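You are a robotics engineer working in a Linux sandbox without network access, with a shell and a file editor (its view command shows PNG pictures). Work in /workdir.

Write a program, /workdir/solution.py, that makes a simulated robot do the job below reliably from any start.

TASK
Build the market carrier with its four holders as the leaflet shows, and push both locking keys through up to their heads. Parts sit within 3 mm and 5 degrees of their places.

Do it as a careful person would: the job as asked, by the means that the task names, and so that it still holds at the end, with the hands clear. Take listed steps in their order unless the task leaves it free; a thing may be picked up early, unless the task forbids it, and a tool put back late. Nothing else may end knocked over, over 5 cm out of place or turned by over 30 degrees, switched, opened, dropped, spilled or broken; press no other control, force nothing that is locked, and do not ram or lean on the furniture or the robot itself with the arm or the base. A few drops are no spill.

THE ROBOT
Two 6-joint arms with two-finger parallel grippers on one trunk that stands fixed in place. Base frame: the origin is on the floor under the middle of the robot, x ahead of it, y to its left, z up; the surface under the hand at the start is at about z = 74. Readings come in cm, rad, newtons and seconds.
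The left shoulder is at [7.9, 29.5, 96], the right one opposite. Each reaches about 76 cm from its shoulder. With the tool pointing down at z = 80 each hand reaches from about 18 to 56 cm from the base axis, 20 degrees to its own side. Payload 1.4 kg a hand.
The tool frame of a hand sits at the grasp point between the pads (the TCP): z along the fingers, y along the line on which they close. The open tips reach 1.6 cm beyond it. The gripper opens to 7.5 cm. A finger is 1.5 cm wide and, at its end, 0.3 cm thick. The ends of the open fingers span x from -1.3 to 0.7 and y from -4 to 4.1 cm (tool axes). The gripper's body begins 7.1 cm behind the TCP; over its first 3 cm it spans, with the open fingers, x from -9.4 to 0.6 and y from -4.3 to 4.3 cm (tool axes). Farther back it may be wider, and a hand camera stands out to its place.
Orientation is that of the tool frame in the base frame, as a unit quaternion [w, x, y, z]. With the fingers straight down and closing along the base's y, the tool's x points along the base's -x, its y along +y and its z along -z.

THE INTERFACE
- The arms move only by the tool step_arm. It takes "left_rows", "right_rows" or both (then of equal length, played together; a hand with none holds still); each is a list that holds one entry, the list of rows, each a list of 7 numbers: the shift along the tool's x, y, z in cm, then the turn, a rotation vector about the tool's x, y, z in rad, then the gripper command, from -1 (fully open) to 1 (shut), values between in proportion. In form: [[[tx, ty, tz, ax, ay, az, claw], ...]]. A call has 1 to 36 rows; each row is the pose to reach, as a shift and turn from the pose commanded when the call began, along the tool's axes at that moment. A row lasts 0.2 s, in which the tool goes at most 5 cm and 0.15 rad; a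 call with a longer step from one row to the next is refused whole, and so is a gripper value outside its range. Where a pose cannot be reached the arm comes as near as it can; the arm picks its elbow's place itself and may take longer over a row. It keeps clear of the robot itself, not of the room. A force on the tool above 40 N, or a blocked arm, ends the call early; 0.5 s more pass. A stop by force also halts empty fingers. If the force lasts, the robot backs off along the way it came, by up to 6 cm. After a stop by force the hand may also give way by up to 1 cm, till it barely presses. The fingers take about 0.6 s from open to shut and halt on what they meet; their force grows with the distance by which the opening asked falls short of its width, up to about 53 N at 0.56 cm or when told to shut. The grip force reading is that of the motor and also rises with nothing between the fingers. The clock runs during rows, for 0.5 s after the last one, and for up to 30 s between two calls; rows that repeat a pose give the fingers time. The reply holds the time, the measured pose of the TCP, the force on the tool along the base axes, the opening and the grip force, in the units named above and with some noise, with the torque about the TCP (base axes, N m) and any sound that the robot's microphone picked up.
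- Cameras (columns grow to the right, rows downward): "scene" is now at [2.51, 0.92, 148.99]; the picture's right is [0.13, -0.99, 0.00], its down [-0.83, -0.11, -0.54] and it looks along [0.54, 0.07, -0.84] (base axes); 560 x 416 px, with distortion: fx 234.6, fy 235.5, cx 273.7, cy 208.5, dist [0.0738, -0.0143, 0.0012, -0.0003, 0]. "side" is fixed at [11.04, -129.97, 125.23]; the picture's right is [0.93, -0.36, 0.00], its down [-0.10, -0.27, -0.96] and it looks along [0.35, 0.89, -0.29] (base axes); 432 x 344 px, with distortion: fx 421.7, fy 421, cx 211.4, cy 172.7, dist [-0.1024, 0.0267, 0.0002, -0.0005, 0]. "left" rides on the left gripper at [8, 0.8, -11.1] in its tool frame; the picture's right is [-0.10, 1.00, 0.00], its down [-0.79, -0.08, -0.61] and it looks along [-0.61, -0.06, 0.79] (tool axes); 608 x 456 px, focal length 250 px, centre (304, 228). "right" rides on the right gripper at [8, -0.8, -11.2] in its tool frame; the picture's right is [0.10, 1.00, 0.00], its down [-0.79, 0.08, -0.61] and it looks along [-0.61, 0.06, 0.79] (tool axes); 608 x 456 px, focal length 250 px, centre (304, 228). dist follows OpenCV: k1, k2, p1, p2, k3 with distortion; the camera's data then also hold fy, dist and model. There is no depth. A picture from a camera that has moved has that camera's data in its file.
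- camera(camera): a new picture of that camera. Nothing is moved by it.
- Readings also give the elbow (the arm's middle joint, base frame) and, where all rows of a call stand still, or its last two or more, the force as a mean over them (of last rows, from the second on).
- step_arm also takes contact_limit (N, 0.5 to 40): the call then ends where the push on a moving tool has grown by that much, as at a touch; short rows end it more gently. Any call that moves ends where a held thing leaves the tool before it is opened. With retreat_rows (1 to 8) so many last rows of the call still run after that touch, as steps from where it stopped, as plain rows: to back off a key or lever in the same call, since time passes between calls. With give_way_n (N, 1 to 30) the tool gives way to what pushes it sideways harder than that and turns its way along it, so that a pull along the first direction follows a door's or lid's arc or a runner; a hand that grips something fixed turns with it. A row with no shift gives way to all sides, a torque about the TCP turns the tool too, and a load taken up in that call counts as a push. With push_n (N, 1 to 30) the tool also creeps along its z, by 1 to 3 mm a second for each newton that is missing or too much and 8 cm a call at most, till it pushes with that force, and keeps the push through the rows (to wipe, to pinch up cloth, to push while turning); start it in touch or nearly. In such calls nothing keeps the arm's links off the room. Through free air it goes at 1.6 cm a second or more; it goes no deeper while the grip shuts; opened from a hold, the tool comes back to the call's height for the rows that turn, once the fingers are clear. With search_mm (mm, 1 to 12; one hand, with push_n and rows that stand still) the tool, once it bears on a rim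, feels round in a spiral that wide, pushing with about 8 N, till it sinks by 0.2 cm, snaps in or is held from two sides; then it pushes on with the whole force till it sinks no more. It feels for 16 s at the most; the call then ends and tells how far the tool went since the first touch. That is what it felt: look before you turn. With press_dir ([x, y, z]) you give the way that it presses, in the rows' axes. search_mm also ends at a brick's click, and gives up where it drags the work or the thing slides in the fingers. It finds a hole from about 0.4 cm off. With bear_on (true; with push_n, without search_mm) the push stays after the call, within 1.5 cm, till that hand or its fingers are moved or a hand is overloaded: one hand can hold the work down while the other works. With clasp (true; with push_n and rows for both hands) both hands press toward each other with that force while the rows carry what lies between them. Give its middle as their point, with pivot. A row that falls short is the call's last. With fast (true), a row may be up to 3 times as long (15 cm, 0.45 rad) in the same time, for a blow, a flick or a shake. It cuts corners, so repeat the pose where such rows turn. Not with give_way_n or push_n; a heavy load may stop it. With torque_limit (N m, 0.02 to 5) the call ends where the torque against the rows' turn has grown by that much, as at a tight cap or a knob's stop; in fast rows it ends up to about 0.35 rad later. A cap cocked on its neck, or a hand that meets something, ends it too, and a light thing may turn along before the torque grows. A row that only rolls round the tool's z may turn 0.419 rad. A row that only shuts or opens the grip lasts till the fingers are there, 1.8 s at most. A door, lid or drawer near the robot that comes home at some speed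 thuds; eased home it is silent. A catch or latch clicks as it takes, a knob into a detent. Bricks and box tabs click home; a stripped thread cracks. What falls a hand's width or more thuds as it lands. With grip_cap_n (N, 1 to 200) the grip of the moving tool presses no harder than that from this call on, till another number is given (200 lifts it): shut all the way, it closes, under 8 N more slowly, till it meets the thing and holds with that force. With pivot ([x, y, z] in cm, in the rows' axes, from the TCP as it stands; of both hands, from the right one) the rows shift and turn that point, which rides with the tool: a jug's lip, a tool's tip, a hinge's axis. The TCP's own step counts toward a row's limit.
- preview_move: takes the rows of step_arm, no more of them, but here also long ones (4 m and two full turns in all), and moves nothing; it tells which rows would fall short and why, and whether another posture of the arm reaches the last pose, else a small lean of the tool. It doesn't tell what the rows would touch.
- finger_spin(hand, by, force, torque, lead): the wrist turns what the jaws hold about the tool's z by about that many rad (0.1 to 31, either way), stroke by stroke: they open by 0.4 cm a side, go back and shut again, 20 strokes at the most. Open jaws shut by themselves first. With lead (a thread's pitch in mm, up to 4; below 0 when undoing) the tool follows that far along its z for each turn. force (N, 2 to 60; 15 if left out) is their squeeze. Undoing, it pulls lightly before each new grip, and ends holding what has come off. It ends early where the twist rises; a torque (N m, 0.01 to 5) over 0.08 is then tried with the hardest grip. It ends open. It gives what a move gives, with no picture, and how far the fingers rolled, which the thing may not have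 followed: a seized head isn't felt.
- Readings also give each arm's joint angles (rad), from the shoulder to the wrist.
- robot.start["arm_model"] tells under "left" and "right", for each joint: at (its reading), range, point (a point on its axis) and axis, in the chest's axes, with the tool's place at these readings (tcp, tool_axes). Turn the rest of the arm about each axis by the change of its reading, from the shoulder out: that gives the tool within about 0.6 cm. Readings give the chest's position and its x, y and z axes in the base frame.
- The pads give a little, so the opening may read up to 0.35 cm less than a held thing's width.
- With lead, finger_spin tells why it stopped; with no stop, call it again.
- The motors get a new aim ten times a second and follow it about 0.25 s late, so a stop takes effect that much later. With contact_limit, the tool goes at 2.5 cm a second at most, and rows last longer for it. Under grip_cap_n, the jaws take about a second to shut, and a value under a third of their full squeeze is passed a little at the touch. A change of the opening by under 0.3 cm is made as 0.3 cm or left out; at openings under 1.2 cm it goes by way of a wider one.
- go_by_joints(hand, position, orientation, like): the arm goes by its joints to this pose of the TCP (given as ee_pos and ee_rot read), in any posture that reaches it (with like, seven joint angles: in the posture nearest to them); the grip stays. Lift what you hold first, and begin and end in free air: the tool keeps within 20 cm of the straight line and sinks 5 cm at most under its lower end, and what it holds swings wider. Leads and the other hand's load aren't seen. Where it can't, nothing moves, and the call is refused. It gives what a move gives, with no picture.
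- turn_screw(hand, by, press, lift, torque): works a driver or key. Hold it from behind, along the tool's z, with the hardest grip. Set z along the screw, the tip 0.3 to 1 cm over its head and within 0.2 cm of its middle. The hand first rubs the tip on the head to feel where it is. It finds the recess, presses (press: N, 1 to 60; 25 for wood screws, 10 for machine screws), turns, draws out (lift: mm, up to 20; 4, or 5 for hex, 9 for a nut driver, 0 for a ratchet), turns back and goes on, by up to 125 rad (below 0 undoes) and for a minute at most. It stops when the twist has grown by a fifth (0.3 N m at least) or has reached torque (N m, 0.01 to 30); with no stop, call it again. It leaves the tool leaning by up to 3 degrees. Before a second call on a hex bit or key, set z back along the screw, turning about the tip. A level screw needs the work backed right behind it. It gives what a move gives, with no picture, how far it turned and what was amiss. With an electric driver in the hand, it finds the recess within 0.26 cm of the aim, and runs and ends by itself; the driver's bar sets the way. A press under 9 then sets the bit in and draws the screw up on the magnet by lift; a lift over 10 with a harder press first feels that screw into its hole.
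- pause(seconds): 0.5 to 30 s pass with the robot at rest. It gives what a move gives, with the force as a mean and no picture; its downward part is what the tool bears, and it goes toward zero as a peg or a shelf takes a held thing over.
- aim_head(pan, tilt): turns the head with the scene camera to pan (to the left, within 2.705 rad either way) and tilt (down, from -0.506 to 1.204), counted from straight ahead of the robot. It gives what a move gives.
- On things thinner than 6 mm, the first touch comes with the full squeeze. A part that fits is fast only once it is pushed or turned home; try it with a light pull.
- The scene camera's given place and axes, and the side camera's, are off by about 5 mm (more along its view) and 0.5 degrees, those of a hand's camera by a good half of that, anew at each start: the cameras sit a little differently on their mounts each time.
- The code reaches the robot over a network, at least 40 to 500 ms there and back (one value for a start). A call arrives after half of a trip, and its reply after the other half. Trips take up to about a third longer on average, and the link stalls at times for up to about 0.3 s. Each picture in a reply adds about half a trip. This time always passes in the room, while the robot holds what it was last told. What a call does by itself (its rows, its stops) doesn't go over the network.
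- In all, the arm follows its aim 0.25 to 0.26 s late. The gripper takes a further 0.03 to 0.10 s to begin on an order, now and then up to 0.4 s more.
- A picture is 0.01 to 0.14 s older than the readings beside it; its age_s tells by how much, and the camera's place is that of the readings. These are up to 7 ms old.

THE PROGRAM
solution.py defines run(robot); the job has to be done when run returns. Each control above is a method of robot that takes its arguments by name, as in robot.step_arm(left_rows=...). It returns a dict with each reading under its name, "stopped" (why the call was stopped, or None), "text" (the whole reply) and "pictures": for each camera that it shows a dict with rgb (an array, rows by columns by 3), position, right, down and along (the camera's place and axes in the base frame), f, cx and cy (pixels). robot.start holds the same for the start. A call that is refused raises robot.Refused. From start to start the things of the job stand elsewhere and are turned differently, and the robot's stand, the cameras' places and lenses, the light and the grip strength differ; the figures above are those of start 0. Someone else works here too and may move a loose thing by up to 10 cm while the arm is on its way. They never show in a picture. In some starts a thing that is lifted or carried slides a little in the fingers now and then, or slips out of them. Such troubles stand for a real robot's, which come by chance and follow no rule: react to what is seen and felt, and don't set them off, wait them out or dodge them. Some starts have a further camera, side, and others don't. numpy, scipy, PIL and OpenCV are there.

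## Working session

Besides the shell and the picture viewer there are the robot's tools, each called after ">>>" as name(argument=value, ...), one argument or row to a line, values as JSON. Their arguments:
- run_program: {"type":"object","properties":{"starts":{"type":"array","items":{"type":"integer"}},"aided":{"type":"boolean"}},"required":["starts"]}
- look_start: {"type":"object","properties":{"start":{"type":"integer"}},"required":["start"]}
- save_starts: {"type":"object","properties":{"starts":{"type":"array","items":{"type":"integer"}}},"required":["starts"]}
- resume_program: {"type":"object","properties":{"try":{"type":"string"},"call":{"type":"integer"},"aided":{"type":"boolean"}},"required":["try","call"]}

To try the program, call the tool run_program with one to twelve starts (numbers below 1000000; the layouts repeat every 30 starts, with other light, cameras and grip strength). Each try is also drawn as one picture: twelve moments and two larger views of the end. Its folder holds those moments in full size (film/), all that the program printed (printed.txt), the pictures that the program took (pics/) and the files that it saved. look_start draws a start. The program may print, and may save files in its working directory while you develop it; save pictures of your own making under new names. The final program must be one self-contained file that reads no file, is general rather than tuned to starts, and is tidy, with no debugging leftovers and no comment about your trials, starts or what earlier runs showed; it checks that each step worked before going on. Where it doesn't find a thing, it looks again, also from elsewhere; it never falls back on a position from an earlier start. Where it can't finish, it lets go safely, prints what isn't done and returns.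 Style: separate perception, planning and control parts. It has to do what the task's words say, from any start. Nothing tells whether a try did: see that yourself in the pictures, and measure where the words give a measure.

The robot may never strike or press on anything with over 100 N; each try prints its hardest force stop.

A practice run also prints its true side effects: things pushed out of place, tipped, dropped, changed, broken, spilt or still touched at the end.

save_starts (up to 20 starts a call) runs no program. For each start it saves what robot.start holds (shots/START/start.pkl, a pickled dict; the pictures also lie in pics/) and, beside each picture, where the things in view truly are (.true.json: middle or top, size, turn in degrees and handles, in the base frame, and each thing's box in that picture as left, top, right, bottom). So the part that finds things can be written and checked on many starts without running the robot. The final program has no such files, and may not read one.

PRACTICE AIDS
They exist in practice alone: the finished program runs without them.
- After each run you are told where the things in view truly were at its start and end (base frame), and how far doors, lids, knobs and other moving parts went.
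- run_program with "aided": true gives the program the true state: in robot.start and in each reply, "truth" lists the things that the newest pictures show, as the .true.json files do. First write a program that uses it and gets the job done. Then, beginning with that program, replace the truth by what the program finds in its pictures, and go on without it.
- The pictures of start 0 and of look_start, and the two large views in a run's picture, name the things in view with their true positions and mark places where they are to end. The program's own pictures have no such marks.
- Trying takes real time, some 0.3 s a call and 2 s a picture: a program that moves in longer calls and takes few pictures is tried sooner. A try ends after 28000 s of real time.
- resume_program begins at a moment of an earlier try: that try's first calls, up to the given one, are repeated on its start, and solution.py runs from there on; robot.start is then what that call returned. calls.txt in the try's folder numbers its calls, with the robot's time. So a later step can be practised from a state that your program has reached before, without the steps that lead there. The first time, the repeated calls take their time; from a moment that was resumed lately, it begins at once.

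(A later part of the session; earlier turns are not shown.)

```bash
cd /workdir && cat src/d0_vision.py src/d1_scene.py
```

```text
# ======================================================================================
# Perception: pictures and the fit of a shape's edges to them
# ======================================================================================

class Picture:
    """One picture, its lens, and how both arms stood: {hand: (angles, drive, gap)}."""

    BINS = 8

    def __init__(self, camera, data, postures):
        self.camera, self.postures = camera, postures
        self.rgb = np.asarray(data["rgb"])
        self.size = self.rgb.shape[1::-1]
        self.focal = float(data["f"]), float(data.get("fy", data["f"]))
        self.centre = float(data["cx"]) - 0.5, float(data["cy"]) - 0.5
        self.lens = [float(k) for k in data.get("dist", [0] * 5)]
        left, _, right = np.linalg.svd(np.c_[data["right"], data["down"], data["along"]])
        self.pose = self.given = pose(left @ right, data["position"])

    def project(self, points):
        """Pixels of points in the camera's frame."""
        scale = 1 / np.maximum(points[..., 2], 0.5)
        x, y = points[..., 0] * scale, points[..., 1] * scale
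        if any(self.lens):
            k1, k2, p1, p2, _ = self.lens
            r2 = np.minimum(x * x + y * y, 3.0)
            gain = 1 + k1 * r2 + k2 * r2 * r2 + 2 * p1 * y + 2 * p2 * x
            x, y = x * gain + p2 * r2, y * gain + p1 * r2
        return np.stack([x * self.focal[0] + self.centre[0], y * self.focal[1] + self.centre[1]], -1)

    def rays(self, pixels):
        """Points at depth 1 that show at these pixels."""
        matrix = np.array([[self.focal[0], 0, self.centre[0]], [0, self.focal[1], self.centre[1]], [0, 0, 1]])
        flat = cv2.undistortPoints(np.asarray(pixels, float).reshape(-1, 1, 2), matrix, np.array(self.lens))[:, 0]
        return np.c_[flat, np.ones(len(flat))]

    def within(self, pixels, border=4):
        x, y = pixels[..., 0], pixels[..., 1]
        return (x >= border) & (y >= border) & (x < self.size[0] - border) & (y < self.size[1] - border)

    def cells(self, pixels):
        """Rows and columns nearest to the pixels."""
        return tuple(np.clip((pixels[..., k] + 0.5).astype(np.int32), 0, self.size[k] - 1) for k in (1, 0))

    def colour(self):
        return self.rgb.astype(np.float32)

    def warmth(self):
        """Above about 0.1 on wood, and below about 0.04 on the table; glare counts as wood."""
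        soft = cv2.GaussianBlur(self.colour, (0, 0), 1.0)
        warmth = (soft[..., 0] - soft[..., 2]) / (soft[..., 0] + soft[..., 2] + 10)
        return np.where(soft[..., 0] > 200, np.maximum(warmth, 0.1), warmth)

    def edge_distances(self):
        """For each direction of an edge's normal, every pixel's distance from such an edge."""
        level = np.log(cv2.GaussianBlur(self.colour, (0, 0), 0.9) + 14)
        gx, gy = (cv2.Sobel(level, cv2.CV_32F, *axes, scale=0.125) for axes in ((1, 0), (0, 1)))
        xx, xy, yy = (gx * gx).sum(2), (gx * gy).sum(2), (gy * gy).sum(2)
        strength, angle = np.sqrt(xx + yy), 0.5 * np.arctan2(2 * xy, xx - yy)
        columns, rows = np.meshgrid(*map(np.arange, self.size))
        ridge = strength > 0.055
        for way in (-1, 1):
            ridge &= strength >= cv2.remap(strength, np.float32(columns + way * np.cos(angle)),
                                           np.float32(rows + way * np.sin(angle)), cv2.INTER_LINEAR)
        maps = [cv2.distanceTransform(np.uint8(~ridge | (np.abs(wrap(angle - k * np.pi / self.BINS, np.pi)) > 0.36)),
                                      cv2.DIST_L2, 3) for k in range(self.BINS)]
        return np.uint8(np.minimum(np.array(maps) * 8, 255))

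    def nearness(self, pixels, tangents, blur):
        """From 0 to 1: how near each pixel is to an edge that runs along its tangent."""
        bins = np.round(np.arctan2(tangents[..., 0], -tangents[..., 1]) * self.BINS / np.pi).astype(int) % self.BINS
        table = np.exp(-0.5 * (np.arange(256) / 8 / blur) ** 2)
        return table[self.edge_distances[(bins, *self.cells(pixels))]]

    def edge_offsets(self, pixels, normals, reach):
        """How far along its normal from each pixel an edge lies, and how clear (0 to 1) that is."""
        steps = np.arange(-reach - 1.5, reach + 1.6, 0.5)
        line = pixels[:, None] + steps[:, None] * normals[:, None]
        tangents = normals[:, None, ::-1] * (1, -1)
        profile = np.mean([cv2.remap(self.colour, np.float32(line + side * tangents), None, cv2.INTER_CUBIC,
                                     borderMode=cv2.BORDER_REPLICATE) for side in (-1.5, -0.5, 0.5, 1.5)], 0)
        slope = np.linalg.norm(profile[:, 2:] - profile[:, :-2], axis=2)
        contrast = (slope / (profile[:, 1:-1].mean(2) + 15))[:, 1:-1]
        before, here, after, steps = slope[:, :-2], slope[:, 1:-1], slope[:, 2:], steps[2:-2]
        merit = ((here > before) & (here >= after)) * np.minimum(contrast, 0.25) * np.exp(-1.4 * (steps / reach) ** 2)
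        best = np.arange(len(pixels)), merit.argmax(1)
        bend = np.minimum(before[best] - 2 * here[best] + after[best], -1e-6)
        offsets = steps[best[1]] + np.clip(0.25 * (before[best] - after[best]) / bend, -0.5, 0.5)
        return offsets, (merit[best] > 0) * np.clip((contrast[best] - 0.045) / 0.08, 0, 1)


def hidden(eye, points, screens):
    """Which points the screens, each (solid, pose, margin), hide from the eye."""
    out = np.zeros(len(points), bool)
    for solid, T, margin in screens:
        if out.all():
            break
        back = inverse(T)
        out[~out] = np.isfinite(solid.entry(apply(back, eye), apply(back, points[~out]), margin))
    return out


class Sight:
    """The edge points of a shape at pose T that a picture from a camera at pose C should show."""

    SPACING = 5.0

    def __init__(self, picture, C, shape, T, screens):
        self.picture, self.relative = picture, inverse(C) @ T
        self.points, self.directions = shape.edges, shape.directions
        pixels, tangents = self.traced(EYE)
        deep = apply(self.relative, self.points)[:, 2]
        chosen = np.flatnonzero(picture.within(pixels) & (deep > 2)
                                & (np.linalg.norm(tangents, axis=1) > 0.25 * picture.focal[0] / np.maximum(deep, 3)))
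        if len(chosen):
            chosen = chosen[~hidden(C[:3, 3], apply(T, self.points[chosen]), screens + [(shape, T, -0.01)])]
        lean = np.round(np.arctan2(tangents[chosen, 1], tangents[chosen, 0]) * 4 / np.pi) % 4
        cells = np.floor(pixels[chosen] / self.SPACING) @ (4, 4000) + lean
        chosen = chosen[np.unique(cells, return_index=True)[1]]
        self.points, self.directions = self.points[chosen], self.directions[chosen]
        self.inner = shape.inner[~hidden(C[:3, 3], apply(T, shape.inner), screens)] if len(chosen) else shape.inner[:0]

    def __len__(self):
        return len(self.points)

    def traced(self, motion, every=1):
        """Pixels and their tangents after one motion of the shape, or each of many."""
        T = self.relative @ motion
        points = self.points[::every]
        pixels = self.picture.project(apply(T, points))
        return pixels, (self.picture.project(apply(T, points + 0.1 * self.directions[::every])) - pixels) * 10

    def scales(self):
        """Pixels to a centimetre at each point."""
        return self.picture.focal[0] / np.maximum(apply(self.relative, self.points)[:, 2], 2)

    def flow(self, motion):
        """How the pixels (n, 2, 6) move with a small further motion of the shape."""
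        nudged = self.picture.project(apply(self.relative @ motion @ from_vector(1e-4 * np.eye(7, 6)), self.points))
        return np.moveaxis(nudged[:6] - nudged[6], 0, -1) * 1e4

    def likeness(self, motions, blur, every):
        pixels, tangents = self.traced(motions, every)
        return ((self.picture.nearness(pixels, tangents, blur) - 0.3) * self.picture.within(pixels)).sum(1)

    def measure(self, motion, reach):
        """Rows, offsets and weights of the equations that tie a further motion to the picture's edges."""
        pixels, tangents = self.traced(motion)
        normals = unit(tangents[:, ::-1] * (1, -1))
        offsets, weights = self.picture.edge_offsets(pixels, normals, reach)
        return np.einsum("ni,nij->nj", normals, self.flow(motion)), offsets, weights * self.picture.within(pixels)

    def bare(self, motion):
        """For the points inside the shape: whether the picture shows the table there instead."""
        points = apply(self.relative @ motion, self.inner)
        pixels = self.picture.project(points[points[:, 2] > 3])
        return self.picture.warmth[self.picture.cells(pixels[self.picture.within(pixels)])] < 0.04


class Fit:
    """The motion of a shape, likely under the covariance, that best lays its edges on those in the sights."""

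    PIXEL_NOISE, SHAPE_NOISE = 0.7, 0.05

    def __init__(self, sights, covariance, rng):
        self.sights, self.prior = sights, np.linalg.inv(covariance)
        self.count = sum(map(len, sights))
        fits = [self.refined(start) for start in self.starts(np.linalg.cholesky(covariance), rng)]
        _, self.motion, self.information, self.hits = max(fits, key=lambda fit: fit[0])
        self.surprise = self.motion @ self.prior @ self.motion
        self.share = self.hits / self.count
        bare = np.concatenate([s.bare(from_vector(self.motion)) for s in sights])
        self.bare = bare.sum() / (len(bare) + 2)

    def starts(self, root, rng):
        """A few motions worth refining, from a random search that narrows down."""
        flow = np.vstack([s.flow(EYE).reshape(-1, 6) for s in self.sights]) @ root
        _, spreads, modes = np.linalg.svd(flow / np.sqrt(self.count), full_matrices=False)
        if spreads[0] < 0.9:
            return [np.zeros(6)]
        every, basis, free = self.count // 90 + 1, modes @ root.T, spreads > 0.4

        def best(draws, blur, count):
            merit = sum(s.likeness(from_vector(draws @ basis), blur, every) for s in self.sights)
            ranked = draws[np.argsort((draws ** 2).sum(1) * 0.4 - merit)[:300]]
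            kept = []
            while len(ranked) and len(kept) < count:
                kept.append(ranked[0])
                ranked = ranked[np.linalg.norm((ranked - ranked[0]) * spreads, axis=1) > 1.3 * blur]
            return np.array(kept)

        count = int(np.clip(8 * np.prod(np.maximum(1, 0.9 * spreads)), 60, 9000))
        draws = np.vstack([np.zeros(6), 1.25 * free * rng.normal(size=(count, 6))])
        draws = best(draws, 3.5 if count > 2000 else 2.2, 3 + count // 600)
        for step, blur in ((2.5, 2.2), (1.3, 1.5), (0.7, 1.2))[0 if count > 500 else 1:]:
            moves = free * np.minimum(0.6, step / (spreads + 1e-9)) * rng.normal(size=(len(draws), 50, 6))
            draws = best(np.vstack([draws, (draws[:, None] + moves).reshape(-1, 6)]), blur, max(2, len(draws) // 2))
        return draws[:3] @ basis

    def refined(self, motion):
        variances = self.PIXEL_NOISE ** 2 + np.concatenate([self.SHAPE_NOISE * s.scales() for s in self.sights]) ** 2
        for reach in (3.0, 2.0, 1.5):
            T = from_vector(motion)
            rows, offsets, clear = map(np.concatenate, zip(*[s.measure(T, reach) for s in self.sights]))
            step = np.zeros(6)
            for width in (0.45 * reach, 0.35 * reach, 0.3 * reach):
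                misses = offsets - rows @ step
                weighted = rows.T * clear / (1 + (misses / width) ** 2) / variances
                information = weighted @ rows
                step = np.linalg.solve(information + self.prior, weighted @ offsets - self.prior @ motion)
            motion = to_vector(T @ from_vector(step))
        hits = clear @ np.exp(-0.5 * ((offsets - rows @ step) / 0.7) ** 2)
        return hits - 0.4 * motion @ self.prior @ motion, motion, information, hits
# ======================================================================================
# Perception: one estimate of arms, cameras and parts together
# ======================================================================================

TABLE_TOP = 74.0


def lying(slide, spin):
    """Spreads of a thing that lies flat on something and is this uncertain in place and heading."""
    return np.array([slide, slide, 0.015, 0.002, 0.002, spin])


IN_RACK = np.array([0.1, 0.08, 0.02, 0.03, 0.03, 0.006])
SLIP = np.array([0.04, 0.003, 0.04, 0.002, 0.015, 0.002])


class Thing:
    """A part. It rides on its parent: a hand, another thing, or None for the table."""

    def __init__(self, name, shape, slot):
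        self.name, self.shape, self.slot = name, shape, slot
        self.parent = self.local = None
        self.seen = self.missed = 0

    @property
    def known(self):
        return self.local is not None


class Scene:
    """A Kalman filter over the errors of both arms, the head camera and every part's pose."""

    SLOTS = {"left": slice(0, 36), "right": slice(36, 72), "scene": slice(72, 78)}
    SPREAD = np.r_[ArmModel.SPREAD, ArmModel.SPREAD, 0.5, 0.5, 0.9, [0.009] * 3, np.zeros(6 * 20)]

    def __init__(self, seats, postures):
        self.arms = {hand: ArmModel(hand, seats[hand]) for hand in SIDE}
        self.head = np.zeros(6)
        self.postures = dict(postures)
        self.things, self.furniture = [], []
        self.rng = np.random.default_rng(1)
        self.covariance = np.diag(self.SPREAD ** 2)

    # ---- where things are, and how that depends on the errors

    def tool(self, hand, postures=None):
        return self.arms[hand].tool(*(postures or self.postures)[hand][:2])

    def pads(self, hand):
        return self.tool(hand) @ shift(*PAD_MIDDLE)

    def pose(self, item, postures=None):
        """The pose of a thing, of a hand, or of the base frame (None)."""
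        if item is None:
            return EYE
        if item in SIDE:
            return self.tool(item, postures)
        return self.pose(item.parent, postures) @ item.local

    def sensitivity(self, item, postures=None):
        """The motion, in the base frame, of a thing or hand for each of the errors."""
        out = np.zeros((6, len(self.covariance)))
        if item in SIDE:
            out[:, self.SLOTS[item]] = self.arms[item].sensitivity(*(postures or self.postures)[item][:2])
        elif item is not None:
            out = self.sensitivity(item.parent, postures)
            out[:, item.slot] = adjoint(self.pose(item, postures))
        return out

    def camera(self, picture):
        if picture.camera in SIDE:
            return self.tool(picture.camera, picture.postures) @ self.arms[picture.camera].seat()
        return picture.given @ from_vector(self.head)

    def camera_sensitivity(self, picture):
        slot, in_hand = self.SLOTS[picture.camera], picture.camera in SIDE
        out = self.sensitivity(picture.camera if in_hand else None, picture.postures)
        out[:, slot][:, ArmModel.SEAT if in_hand else slice(6)] = adjoint(self.camera(picture))
        return out

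    def doubt(self, item, other, T):
        """Spreads of one item's pose against another's, at the pose T and along its axes."""
        rows = adjoint(inverse(T)) @ (self.sensitivity(item) - self.sensitivity(other))
        return np.sqrt(np.diag(rows @ self.covariance @ rows.T))

    def known(self, shape=None):
        return [t for t in self.things if t.known and shape in (None, t.shape)]

    def held(self, hand):
        return next((thing for thing in self.known() if thing.parent == hand), None)

    def robot_screens(self, picture):
        """The robot's own parts that can stand before a camera."""
        out = [(TRUNK_SOLID, EYE, 0.3)]
        for hand, (q, drive, gap) in picture.postures.items():
            *limbs, tool = self.arms[hand].links(q, drive)
            own = hand == picture.camera
            out += [(solid, T, 0.0) for solid, T in zip(LIMB_SOLIDS, limbs)]
            out += [(FINGER_SOLIDS[side], tool @ shift(y=side * gap / 2), 0.13 if own else 0.3) for side in (-1, 1)]
            out += [(PALM_SOLID, tool, 0.0)] + ([] if own else [(CAMERA_SOLID, tool, 0.0)])
        return out

    def screens(self, picture):
        """For each known thing, and for the robot and the furniture under None: what it may hide."""
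        out = {thing: [(thing.shape, self.pose(thing, picture.postures), -0.01)] for thing in self.known()}
        return {None: self.robot_screens(picture) + self.furniture, **out}

    # ---- changes

    def add(self, name, shape):
        first = 78 + 6 * len(self.things)
        self.things.append(Thing(name, shape, slice(first, first + 6)))
        return self.things[-1]

    def put(self, thing, parent, T, spreads, axes=None):
        """Start afresh on a thing: it rides on the parent, at the pose T in the base frame."""
        thing.parent, thing.local = parent, inverse(self.pose(parent)) @ T
        thing.seen = thing.missed = 0
        self.covariance[thing.slot] = self.covariance[:, thing.slot] = 0
        self.loosen(thing, spreads, axes)

    def stir(self, thing, spreads, axes=None):
        """The covariance of a motion of the thing, about its origin and the base's axes unless others are given."""
        T, rows = self.pose(thing), np.zeros((len(self.covariance), 6))
        rows[thing.slot] = adjoint(inverse(T) @ (shift(*T[:3, 3]) if axes is None else axes)) * spreads
        return rows @ rows.T

    def loosen(self, thing, spreads, axes=None):
        self.covariance += self.stir(thing, spreads, axes)

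    def mishap(self, thing, hands):
        """The covariance for when the thing was shifted, or one of these hands stands off its model."""
        if thing.parent in SIDE:
            out = self.stir(thing, 10 * SLIP, self.pads(thing.parent))
        elif thing.parent is None:
            out = self.stir(thing, lying(0.4, 0.3 / thing.shape.radius))
        else:
            out = self.stir(thing, np.r_[[0.25] * 3, [0.3 / thing.shape.radius] * 3])
        for hand in hands:
            out[self.drift(hand), self.drift(hand)] += (3 * ArmModel.SPREAD[ArmModel.DRIFT]) ** 2
        return out

    def drift(self, hand):
        return np.arange(len(self.covariance))[self.SLOTS[hand]][ArmModel.DRIFT]

    def moved(self, postures):
        """The arms now stand so; their drift is forgotten as far as they have gone."""
        for hand, (q, _, _) in postures.items():
            before = self.postures[hand][0]
            kept = np.exp(-np.abs(q - before) / 0.1 - travel(q, before) / 40)
            drift = self.drift(hand)
            self.arms[hand].errors[ArmModel.DRIFT] *= kept
            self.covariance[drift] *= kept[:, None]
            self.covariance[:, drift] *= kept
            self.covariance[drift, drift] += (1 - kept ** 2) * ArmModel.SPREAD[ArmModel.DRIFT] ** 2
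        self.postures = dict(postures)

    def correct(self, change):
        for hand, arm in self.arms.items():
            arm.errors += change[self.SLOTS[hand]]
        self.head += change[self.SLOTS["scene"]]
        for thing in self.known():
            thing.local = thing.local @ from_vector(change[thing.slot])

    # ---- pictures

    def sight(self, picture, thing, screens):
        others = [s for owner, group in screens.items() if owner is not thing for s in group]
        return Sight(picture, self.camera(picture), thing.shape, self.pose(thing, picture.postures), others)

    def observe(self, picture, things=None):
        """Learn from a picture, and note in it the fits of the things that it showed."""
        screens = self.screens(picture)
        sights = {thing: self.sight(picture, thing, screens) for thing in things or self.known()}
        fits = {}
        for thing in sorted(sights, key=lambda t: -len(sights[t])):
            sight = sights[thing]
            if len(sight) < 12:
                break
            unsure = [] if any(t.parent not in SIDE for t in fits) else list(SIDE.keys() & {picture.camera})
            fit = self.match(sight, thing, unsure)
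            if fit and self.shifted(sight, fit) > 5:
                screens = self.screens(picture)
                sights = {t: self.sight(picture, t, screens) for t in sights}
                fit = self.match(sights[thing], thing, unsure) if len(sights[thing]) >= 12 else None
            if fit:
                fits[thing] = fit
                thing.seen, thing.missed = thing.seen + 1, 0
            elif len(sight) >= 25:
                thing.missed += 1
        picture.pose, picture.fits = self.camera(picture), fits

    def review(self, pictures):
        """Learn everything anew from these pictures, starting from the present estimate."""
        now = self.postures
        self.covariance = np.diag(self.SPREAD ** 2)
        for thing in self.known():
            self.loosen(thing, IN_RACK if thing.parent else lying(0.3, 0.3 / thing.shape.radius))
        for picture in pictures:
            self.moved(picture.postures)
            self.observe(picture)
        self.moved(now)

    @staticmethod
    def shifted(sight, fit):
        """How many pixels the fit moved the edges."""
        return np.linalg.norm(sight.traced(from_vector(fit.motion))[0] - sight.traced(EYE)[0], axis=1).mean()

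    def match(self, sight, thing, unsure):
        """Fit one thing to a picture and, if it is there, update the estimate; a long step moves the mean only."""
        picture = sight.picture
        T = self.pose(thing, picture.postures)
        sight.relative = inverse(self.camera(picture)) @ T
        rows = adjoint(inverse(T)) @ (self.sensitivity(thing, picture.postures) - self.camera_sensitivity(picture))
        middle = adjoint(shift(*sight.points.mean(0)))
        blur = np.linalg.norm(apply(sight.relative, sight.points.mean(0))) / picture.focal[0]
        noise = middle * np.r_[[0.01 + 0.12 * blur] * 3, [0.0008 + 0.12 * blur / thing.shape.radius] * 3]
        expected = rows @ self.covariance @ rows.T + noise @ noise.T
        fit = Fit([sight], expected, self.rng)
        if fit.share < 0.65 and len(sight) >= 50:
            mishap = self.mishap(thing, unsure)
            wider = expected + rows @ mishap @ rows.T
            other = Fit([sight], wider, self.rng)
            if other.share > max(0.55, fit.share + 0.15) and other.bare <= 0.25:
                fit, expected = other, wider
                self.covariance += mishap
        if fit.share < 0.42 + 2 / len(sight) or fit.bare > 0.25 or fit.surprise > 45:
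            return None
        gain = self.covariance @ rows.T @ fit.prior
        self.correct(gain @ fit.motion)
        if self.shifted(sight, fit) <= 5:
            self.covariance -= gain @ (expected - np.linalg.inv(fit.prior + fit.information)) @ gain.T
            self.covariance = (self.covariance + self.covariance.T) / 2
        return fit
```

```bash
cd /workdir && cat src/d2_finder.py src/d3_stock.py src/e0_collision.py
```

```text
# ======================================================================================
# Perception: finding parts whose places aren't known
# ======================================================================================

class Outlook:
    """A picture made ready for a search: how deep it sees, and where it shows nothing but table."""

    CELL, FAR = 4, 160.0

    def __init__(self, scene, picture):
        self.picture, self.pose = picture, picture.pose
        self.screens = [s for group in scene.screens(picture).values() for s in group]
        grid = np.stack(np.meshgrid(*[np.arange(self.CELL / 2, n + self.CELL / 2, self.CELL) for n in picture.size]), -1)
        self.ends = apply(self.pose, picture.rays(grid) * self.FAR)
        self.depth = np.full(grid.shape[:2], self.FAR)
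        self.cover(scene.robot_screens(picture))
        robot = cv2.dilate(np.uint8(self.depth < self.FAR), np.ones((3, 3)))
        robot = np.kron(robot, np.ones((self.CELL, self.CELL)))[:picture.size[1], :picture.size[0]] > 0
        self.bareness = cv2.distanceTransform(np.uint8((picture.warmth < 0.045) & ~robot), cv2.DIST_L2, 3)
        self.cover(scene.furniture + [(t.shape, scene.pose(t, picture.postures), 0.1) for t in scene.known()])

    def cover(self, screens):
        for solid, T, margin in screens:
            back = inverse(T)
            entry = solid.entry(apply(back, self.pose[:3, 3]), apply(back, self.ends), margin)
            self.depth = np.minimum(self.depth, entry.reshape(self.depth.shape) * self.FAR)

    def locate(self, points):
        """Pixels and depths of points in the base frame, and whether the picture has them in sight."""
        back = np.float32(inverse(self.pose))
        local = (np.float32(points).reshape(-1, 3) @ back[:3, :3].T + back[:3, 3]).reshape(points.shape)
        pixels = self.picture.project(local)
        framed = self.picture.within(pixels) & (local[..., 2] > 3)
        rows, columns = self.picture.cells(pixels)
        return pixels, local[..., 2], framed, framed & (local[..., 2] < self.depth[rows // self.CELL, columns // self.CELL])


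@functools.cache
def template(shape):
    """Some edge points of a shape, directions to see it from, and which points show from each."""
    chosen = spread_out(shape.edges, int(30 + 6 * shape.radius))
    sides = unit(np.random.default_rng(0).normal(size=(2000, 3)))
    sides = sides[spread_out(sides, 120)]
    shown = np.array([np.isinf(shape.entry(shape.middle + 60 * side, shape.edges[chosen])) for side in sides])
    return shape.edges[chosen], shape.directions[chosen], sides, shown


class Finder:
    """Searches some pictures for parts: by colour first, then by edges, then by a close fit."""

    STEP = 0.6

    def __init__(self, scene, pictures, bounds):
        self.scene = scene
        self.outlooks = [Outlook(scene, picture) for picture in pictures]
        self.grid = np.stack(np.meshgrid(*[np.arange(a, b, self.STEP) for a, b in bounds], [0.0], indexing="ij"), -1)[:, :, 0]
        self.layers = {}

    def admit(self, thing):
        """A thing that has just been found hides what is behind it."""
        screens = [(thing.shape, self.scene.pose(thing), -0.01)]
        for outlook in self.outlooks:
            outlook.cover(screens)
            outlook.screens += screens
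        self.layers = {}

    def layer(self, height):
        """For the grid at about this height: the share of pictures that show unexplained wood; -inf where none can be."""
        index = round(height / self.STEP)
        if index not in self.layers:
            points = self.grid + UP * index * self.STEP
            framed, against, shown, support = np.zeros((4, *self.grid.shape[:2]))
            for outlook in self.outlooks:
                pixels, deep, inside, in_sight = outlook.locate(points)
                cells = outlook.picture.cells(pixels)
                framed += inside
                against += inside & (outlook.bareness[cells] > 1 + 0.7 * outlook.picture.focal[0] / np.maximum(deep, 3))
                shown += in_sight
                explained = outlook.depth[cells[0] // outlook.CELL, cells[1] // outlook.CELL] < outlook.FAR
                support += in_sight * np.clip((outlook.picture.warmth[cells] - 0.04) / 0.1, 0, 1) * (1 - 0.55 * explained)
            possible = against <= framed // 6
            for thing in self.scene.known():
                local = apply(inverse(self.scene.pose(thing)), points[possible])
                possible[possible] = ((local < thing.shape.low + 0.5) | (local > thing.shape.high - 0.5)).any(1)
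            self.layers[index] = np.where(possible, support / (shown + 0.5), -np.inf)
        return self.layers[index]

    def candidates(self, shape, rest, level):
        """Poses of the resting shape that the pictures' colours allow."""
        middle = apply(rest, shape.middle)
        rest = shift(-middle[0], -middle[1], level) @ rest
        reach = np.linalg.norm(apply(rest, shape.corners)[:, :2], axis=1).max()
        sweep = np.pi if len(shape.twins) > 1 and abs(rest[2, 2]) > 0.99 else 2 * np.pi
        border, (rows, columns) = int(reach / self.STEP) + 2, self.grid.shape[:2]
        layers = [np.pad(self.layer(z), border, constant_values=-np.inf) for z in apply(rest, shape.inner)[:, 2]]
        poses, merits = [], []
        for T in turn(2, np.linspace(0, sweep, int(sweep * reach / 0.8) + 1, endpoint=False)) @ rest:
            offsets = np.round(apply(T, shape.inner)[:, :2] / self.STEP).astype(int) + border
            merit = sum(layer[i:i + rows, j:j + columns] for layer, (i, j) in zip(layers, offsets)) / len(layers)
            poses.append(turn(2, np.zeros((merit > 0.3).sum()), self.grid[merit > 0.3]) @ T)
            merits.append(merit[merit > 0.3])
        return np.vstack(poses)[np.argsort(-np.concatenate(merits))[:8000]]

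    def likeness(self, shape, poses, every):
        points, directions, sides, shown = template(shape)
        out = np.zeros(len(poses))
        for i in range(0, len(poses), 2000):
            T = poses[i:i + 2000]
            here, beyond = apply(T, points[::every]), apply(T, (points + 0.1 * directions)[::every])
            for outlook in self.outlooks:
                pixels, deep, _, in_sight = outlook.locate(here)
                tangents = outlook.locate(beyond)[0] - pixels
                side = (apply(inverse(T), outlook.pose[:3, 3]) - shape.middle) @ sides.T
                near = outlook.picture.nearness(pixels, tangents, 2.0)
                out[i:i + 2000] += ((near - 0.35) * in_sight * shown[side.argmax(1), ::every]).sum(1)
        return out

    def fit(self, shape, T, spreads):
        """The close fit of the shape near T, with these spreads along the base's axes: (pose, fit)."""
        sights = [s for o in self.outlooks for s in [Sight(o.picture, o.pose, shape, T, o.screens)] if len(s) >= 6]
        if not sights:
            return T, None
        rows = adjoint(inverse(T) @ shift(*apply(T, shape.middle))) * spreads
        fit = Fit(sights, rows @ rows.T, self.scene.rng)
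        return T @ from_vector(fit.motion), fit

    def overlaps(self, shape, T):
        return any(t.shape.distance(apply(inverse(self.scene.pose(t)) @ T, shape.inner)).min() < -0.15
                   for t in self.scene.known())

    def find(self, shape, rests, level=TABLE_TOP):
        """Yields poses at which the pictures show the shape, the clearest first; admit each before the next."""
        poses = np.vstack([self.candidates(shape, rest, level) for rest in rests])
        poses = poses[np.argsort(-self.likeness(shape, poses, 3))[:1200]]
        while len(poses):
            merit = self.likeness(shape, poses, 1)
            ranked, found = poses[np.argsort(-merit)[:(merit > 0).sum()]], []
            for _ in range(6):
                if len(ranked):
                    T, fit = self.fit(shape, ranked[0], np.array([0.35, 0.35, 0.08, 0.01, 0.01, 0.5 / shape.radius]))
                    if fit and fit.count >= 30 and fit.share > 0.55 and fit.bare < 0.15 and not self.overlaps(shape, T):
                        found.append((fit.hits - 0.5 * fit.count, T))
                    ranked = ranked[mismatch(shape, ranked, ranked[0]) > 1.3]
            if not found:
                return
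            T = max(found, key=lambda item: item[0])[1]
            yield T
            poses = poses[np.linalg.norm(apply(poses, shape.middle) - apply(T, shape.middle), axis=1) > 1.5]


def mismatch(shape, poses, T):
    """How far the shape's corners at the pose(s) lie from those at T or at its twin."""
    corners = cuboid(*np.c_[shape.low, shape.high])
    return np.min([np.linalg.norm(apply(poses, corners) - apply(T @ twin, corners), axis=-1).max(-1)
                   for twin in shape.twins], 0)
# ======================================================================================
# Perception: taking stock of the kit
# ======================================================================================

LOOSE_KIT = [("holder", HOLDER, 4), ("upright", UPRIGHT, 2), ("handle bar", BAR, 1),
             ("seat block", BLOCK, 4), ("locking key", KEY, 2)]
NAMES = {LONG: "long divider", CROSS: "cross divider", CARD: "stall card", RACK: "rack", FLOOR: "carrier floor",
         **{shape: name for name, shape, _ in LOOSE_KIT}}


class Stock:
    """The kit's parts in the scene, and the table and the leaflet as far as they are known."""

    def __init__(self, scene):
        self.scene = scene
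        self.floor, self.rack = (scene.add(NAMES[shape], shape) for shape in (FLOOR, RACK))
        self.racked = [scene.add(NAMES[shape], shape) for shape, _ in RACK_LOAD]
        for name, shape, count in LOOSE_KIT:
            for _ in range(count):
                scene.add(name, shape)
        self.table = self.leaflet = None

    def missing(self, shape=None):
        return [t for t in self.scene.things if not t.known and shape in (None, t.shape)]

    def finder(self, pictures):
        middle = self.table if self.table is not None else self.scene.pose(self.floor)[:2, 3] + (8, -1)
        return Finder(self.scene, pictures, np.c_[middle - TABLE_HALF, middle + TABLE_HALF])

    def find_floor(self, picture):
        for T in Finder(self.scene, [picture], ((15, 90), (-45, 45))).find(FLOOR, FLOOR.rests):
            self.scene.put(self.floor, None, FLOOR.at_rest(T, TABLE_TOP), lying(1.0, 0.03))
            self.scene.observe(picture)
            break
        return self.floor.known

    def find_furniture(self, pictures):
        """The table lies about the floor, and the leaflet stands behind it."""
        finder, (x, y) = self.finder(pictures), self.scene.pose(self.floor)[:2, 3]
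        self.table = finder.fit(TABLE, shift(x + 8, y - 1, TABLE_TOP), np.array([2, 2, 0.1, 0.002, 0.002, 0.005]))[0][:2, 3]
        self.leaflet = finder.fit(LEAFLET, shift(x + 16.5, y, TABLE_TOP), np.array([2, 5, 0.3, 0.005, 0.02, 0.12]))[0]
        self.scene.furniture = [(LEAFLET, self.leaflet, 0.3)]

    def find_rack(self, finder):
        for T in finder.find(FULL_RACK, FULL_RACK.rests):
            T = RACK.at_rest(T, TABLE_TOP)
            self.scene.put(self.rack, None, T, lying(0.3, 0.02))
            for thing, (_, place) in zip(self.racked, RACK_LOAD):
                self.scene.put(thing, self.rack, T @ place, IN_RACK, T @ place)
            for thing in (self.rack, *self.racked):
                finder.admit(thing)
            break

    def find_loose(self, finder, shape, rests):
        wanted = self.missing(shape)
        for thing, T in zip(wanted, finder.find(shape, rests) if wanted else ()):
            self.scene.put(thing, None, shape.at_rest(T, TABLE_TOP), lying(0.3, 0.3 / shape.radius))
            finder.admit(thing)

    def take(self, pictures):
        """Find what is missing, the large parts first: they bring the pictures into line for the small ones."""
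        for shapes in ((RACK, HOLDER, UPRIGHT, BAR), (HOLDER, UPRIGHT, BAR, BLOCK, KEY)):
            finder = self.finder(pictures)
            for shape in shapes:
                if shape is not RACK:
                    self.find_loose(finder, shape, shape.rests[:1])
                elif not self.rack.known:
                    self.find_rack(finder)
            self.scene.review(pictures)
# ======================================================================================
# Planning: clearances and paths
# ======================================================================================

class Obstacles:
    """Oriented boxes, and the gaps that moving spheres keep from them."""

    def __init__(self, boxes):
        self.to_box = inverse(np.array([T for T, _ in boxes])).astype(np.float32)
        self.half = np.array([half for _, half in boxes], np.float32)

    def gaps(self, T, spheres, reach=4.0):
        """Least gap, at most reach, of spheres that ride on each of the poses T (n, 4, 4)."""
        T, spheres = T.astype(np.float32), spheres.astype(np.float32)
        middle = (spheres[:, :3].min(0) + spheres[:, :3].max(0)) / 2
        extent = (np.linalg.norm(spheres[:, :3] - middle, axis=1) + spheres[:, 3]).max()
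        local = np.abs(apply(self.to_box, apply(T, middle)))
        box, at = np.nonzero(np.linalg.norm(np.maximum(local - self.half[:, None], 0), axis=2) < extent + reach)
        out = np.full(len(T), reach)
        for i in range(0, len(box), 2000):
            b, a = box[i:i + 2000], at[i:i + 2000]
            rel = self.to_box[b] @ T[a]
            over = np.abs(rel[:, :3, :3] @ spheres[:, :3].T + rel[:, :3, 3:]) - self.half[b][:, :, None]
            gap = np.sqrt((np.maximum(over, 0) ** 2).sum(1)) + np.minimum(over.max(1), 0) - spheres[:, 3]
            np.minimum.at(out, a, gap.min(1))
        return out


def grown(spheres, by):
    return spheres + (0, 0, 0, by)


class Space:
    """The room that one arm has to move in, with its fingers' gap and what it carries."""

    PALM_MARGIN, LIMB_MARGIN, ROBOT_MARGIN = 0.4, 0.8, 1.2

    def __init__(self, model, boxes, robot_boxes, gap, load=None):
        self.model = model
        self.things = Obstacles(boxes)
        self.robot = Obstacles(robot_boxes)
        hand = hand_spheres(gap)
        self.fingers = hand[:2 * len(FINGER)]
        self.fingers[self.fingers[:, 2] < -4, 3] += self.PALM_MARGIN / 2
        self.load = load

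    def hand_gaps(self, tools, reach=4.0):
        """Gaps of the hand alone at tool poses (n, 4, 4)."""
        return np.minimum(self.things.gaps(tools, self.fingers, reach),
                          self.things.gaps(tools, grown(PALM, self.PALM_MARGIN), reach))

    def body_gaps(self, links, reach=4.0):
        """Gaps of the arm's limbs to the things, and of the whole arm to the robot."""
        gaps = [self.things.gaps(T, grown(s, self.LIMB_MARGIN), reach) for T, s in zip(links, LIMB_SPHERES)]
        outer = LIMB_SPHERES[1:] + [np.vstack([PALM, self.fingers[::4]])]
        gaps += [self.robot.gaps(T, grown(s, self.ROBOT_MARGIN), reach) for T, s in zip(links[1:], outer)]
        own_arm = Obstacles(LIMB_BOXES[0])
        gaps.append(own_arm.gaps(inverse(links[0]) @ links[3], grown(outer[-1], 0.5), reach))
        return np.min(gaps, 0)

    def gaps(self, q, reach=4.0, with_load=True):
        """Least gap of arm, hand and load at motor angles (n, 6); negative where out of reach."""
        q = np.atleast_2d(q)
        out = np.full(len(q), -1.0)
        valid = limit_margin(q) > 0
        if valid.any():
            links = self.model.links(q[valid])
            gaps = [self.hand_gaps(links[3], reach), self.body_gaps(links, reach)]
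            if with_load and self.load is not None:
                gaps += [self.things.gaps(links[3], self.load, reach), self.robot.gaps(links[3], self.load, reach)]
                gaps += [Obstacles(b).gaps(inverse(T) @ links[3], self.load, reach)
                         for T, b in zip(links[:2], LIMB_BOXES)]
            out[valid] = np.min(gaps, 0)
        return out


def between(a, b, step):
    return np.linspace(a, b, int(travel(a, b) / step) + 2)


def find_path(space, start, goal, rng, margin=2.2, tries=500):
    """Postures from start to goal joined by clear straight joint moves, or None.

    The gap asked for grows from what either end has up to the margin.
    """
    end_gaps = np.minimum(space.gaps(np.array([start, goal])), margin) - 0.15

    def clear_part(a, b):
        q = between(a, b, 1.6)
        wanted = np.minimum(margin, np.minimum(end_gaps[0] + 0.12 * travel(start, q),
                                               end_gaps[1] + 0.12 * travel(goal, q)))
        bad = np.flatnonzero((space.gaps(q, margin + 0.1) < wanted) | (limit_margin(q) <= 0))
        bad = bad[bad > 0]
        return (q[bad[0] - 1], False) if len(bad) else (b, True)

    def grow(tree, target, limit):
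        near = int(np.argmin(travel(np.array([q for q, _ in tree]), target)))
        origin = tree[near][0]
        aim = origin + (target - origin) * min(1.0, limit / max(travel(origin, target), 1e-6))
        reached, whole = clear_part(origin, aim)
        if whole or travel(origin, reached) > 1.0:
            tree.append((reached, near))
            return reached, whole
        return None, False

    def branch(tree):
        out, i = [], len(tree) - 1
        while i is not None:
            out.append(tree[i][0])
            i = tree[i][1]
        return out

    if clear_part(start, goal)[1]:
        return [start, goal]
    trees = [(start, None)], [(goal, None)]
    raised = np.array([0, -0.3, -0.1, -0.1, 0, 0])
    for n in range(tries):
        a, b = trees[n % 2], trees[1 - n % 2]
        middle = start + (goal - start) * rng.uniform(-0.1, 1.1) + raised
        target = np.clip(middle + rng.normal(size=6) * (0.25 + n / 300), Q_LOW + 0.05, Q_HIGH - 0.05)
        new, _ = grow(a, target, 22.0)
        if new is not None and grow(b, new, np.inf)[1]:
            path = branch(trees[0])[::-1] + branch(trees[1])[1:]
            break
    else:
        return None
    for _ in range(30):
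        i, j = np.sort(rng.integers(0, len(path) - 1, 2))
        a = path[i] + (path[i + 1] - path[i]) * rng.uniform()
        b = path[j] + (path[j + 1] - path[j]) * rng.uniform()
        if j > i and clear_part(a, b)[1]:
            path = path[:i + 1] + [a, b] + path[j + 1:]
    short = [path[0]]
    while len(path) > 1:
        k = next((k for k in range(len(path) - 1, 1, -1) if clear_part(path[0], path[k])[1]), 1)
        path = path[k:]
        short.append(path[0])
    return short
```

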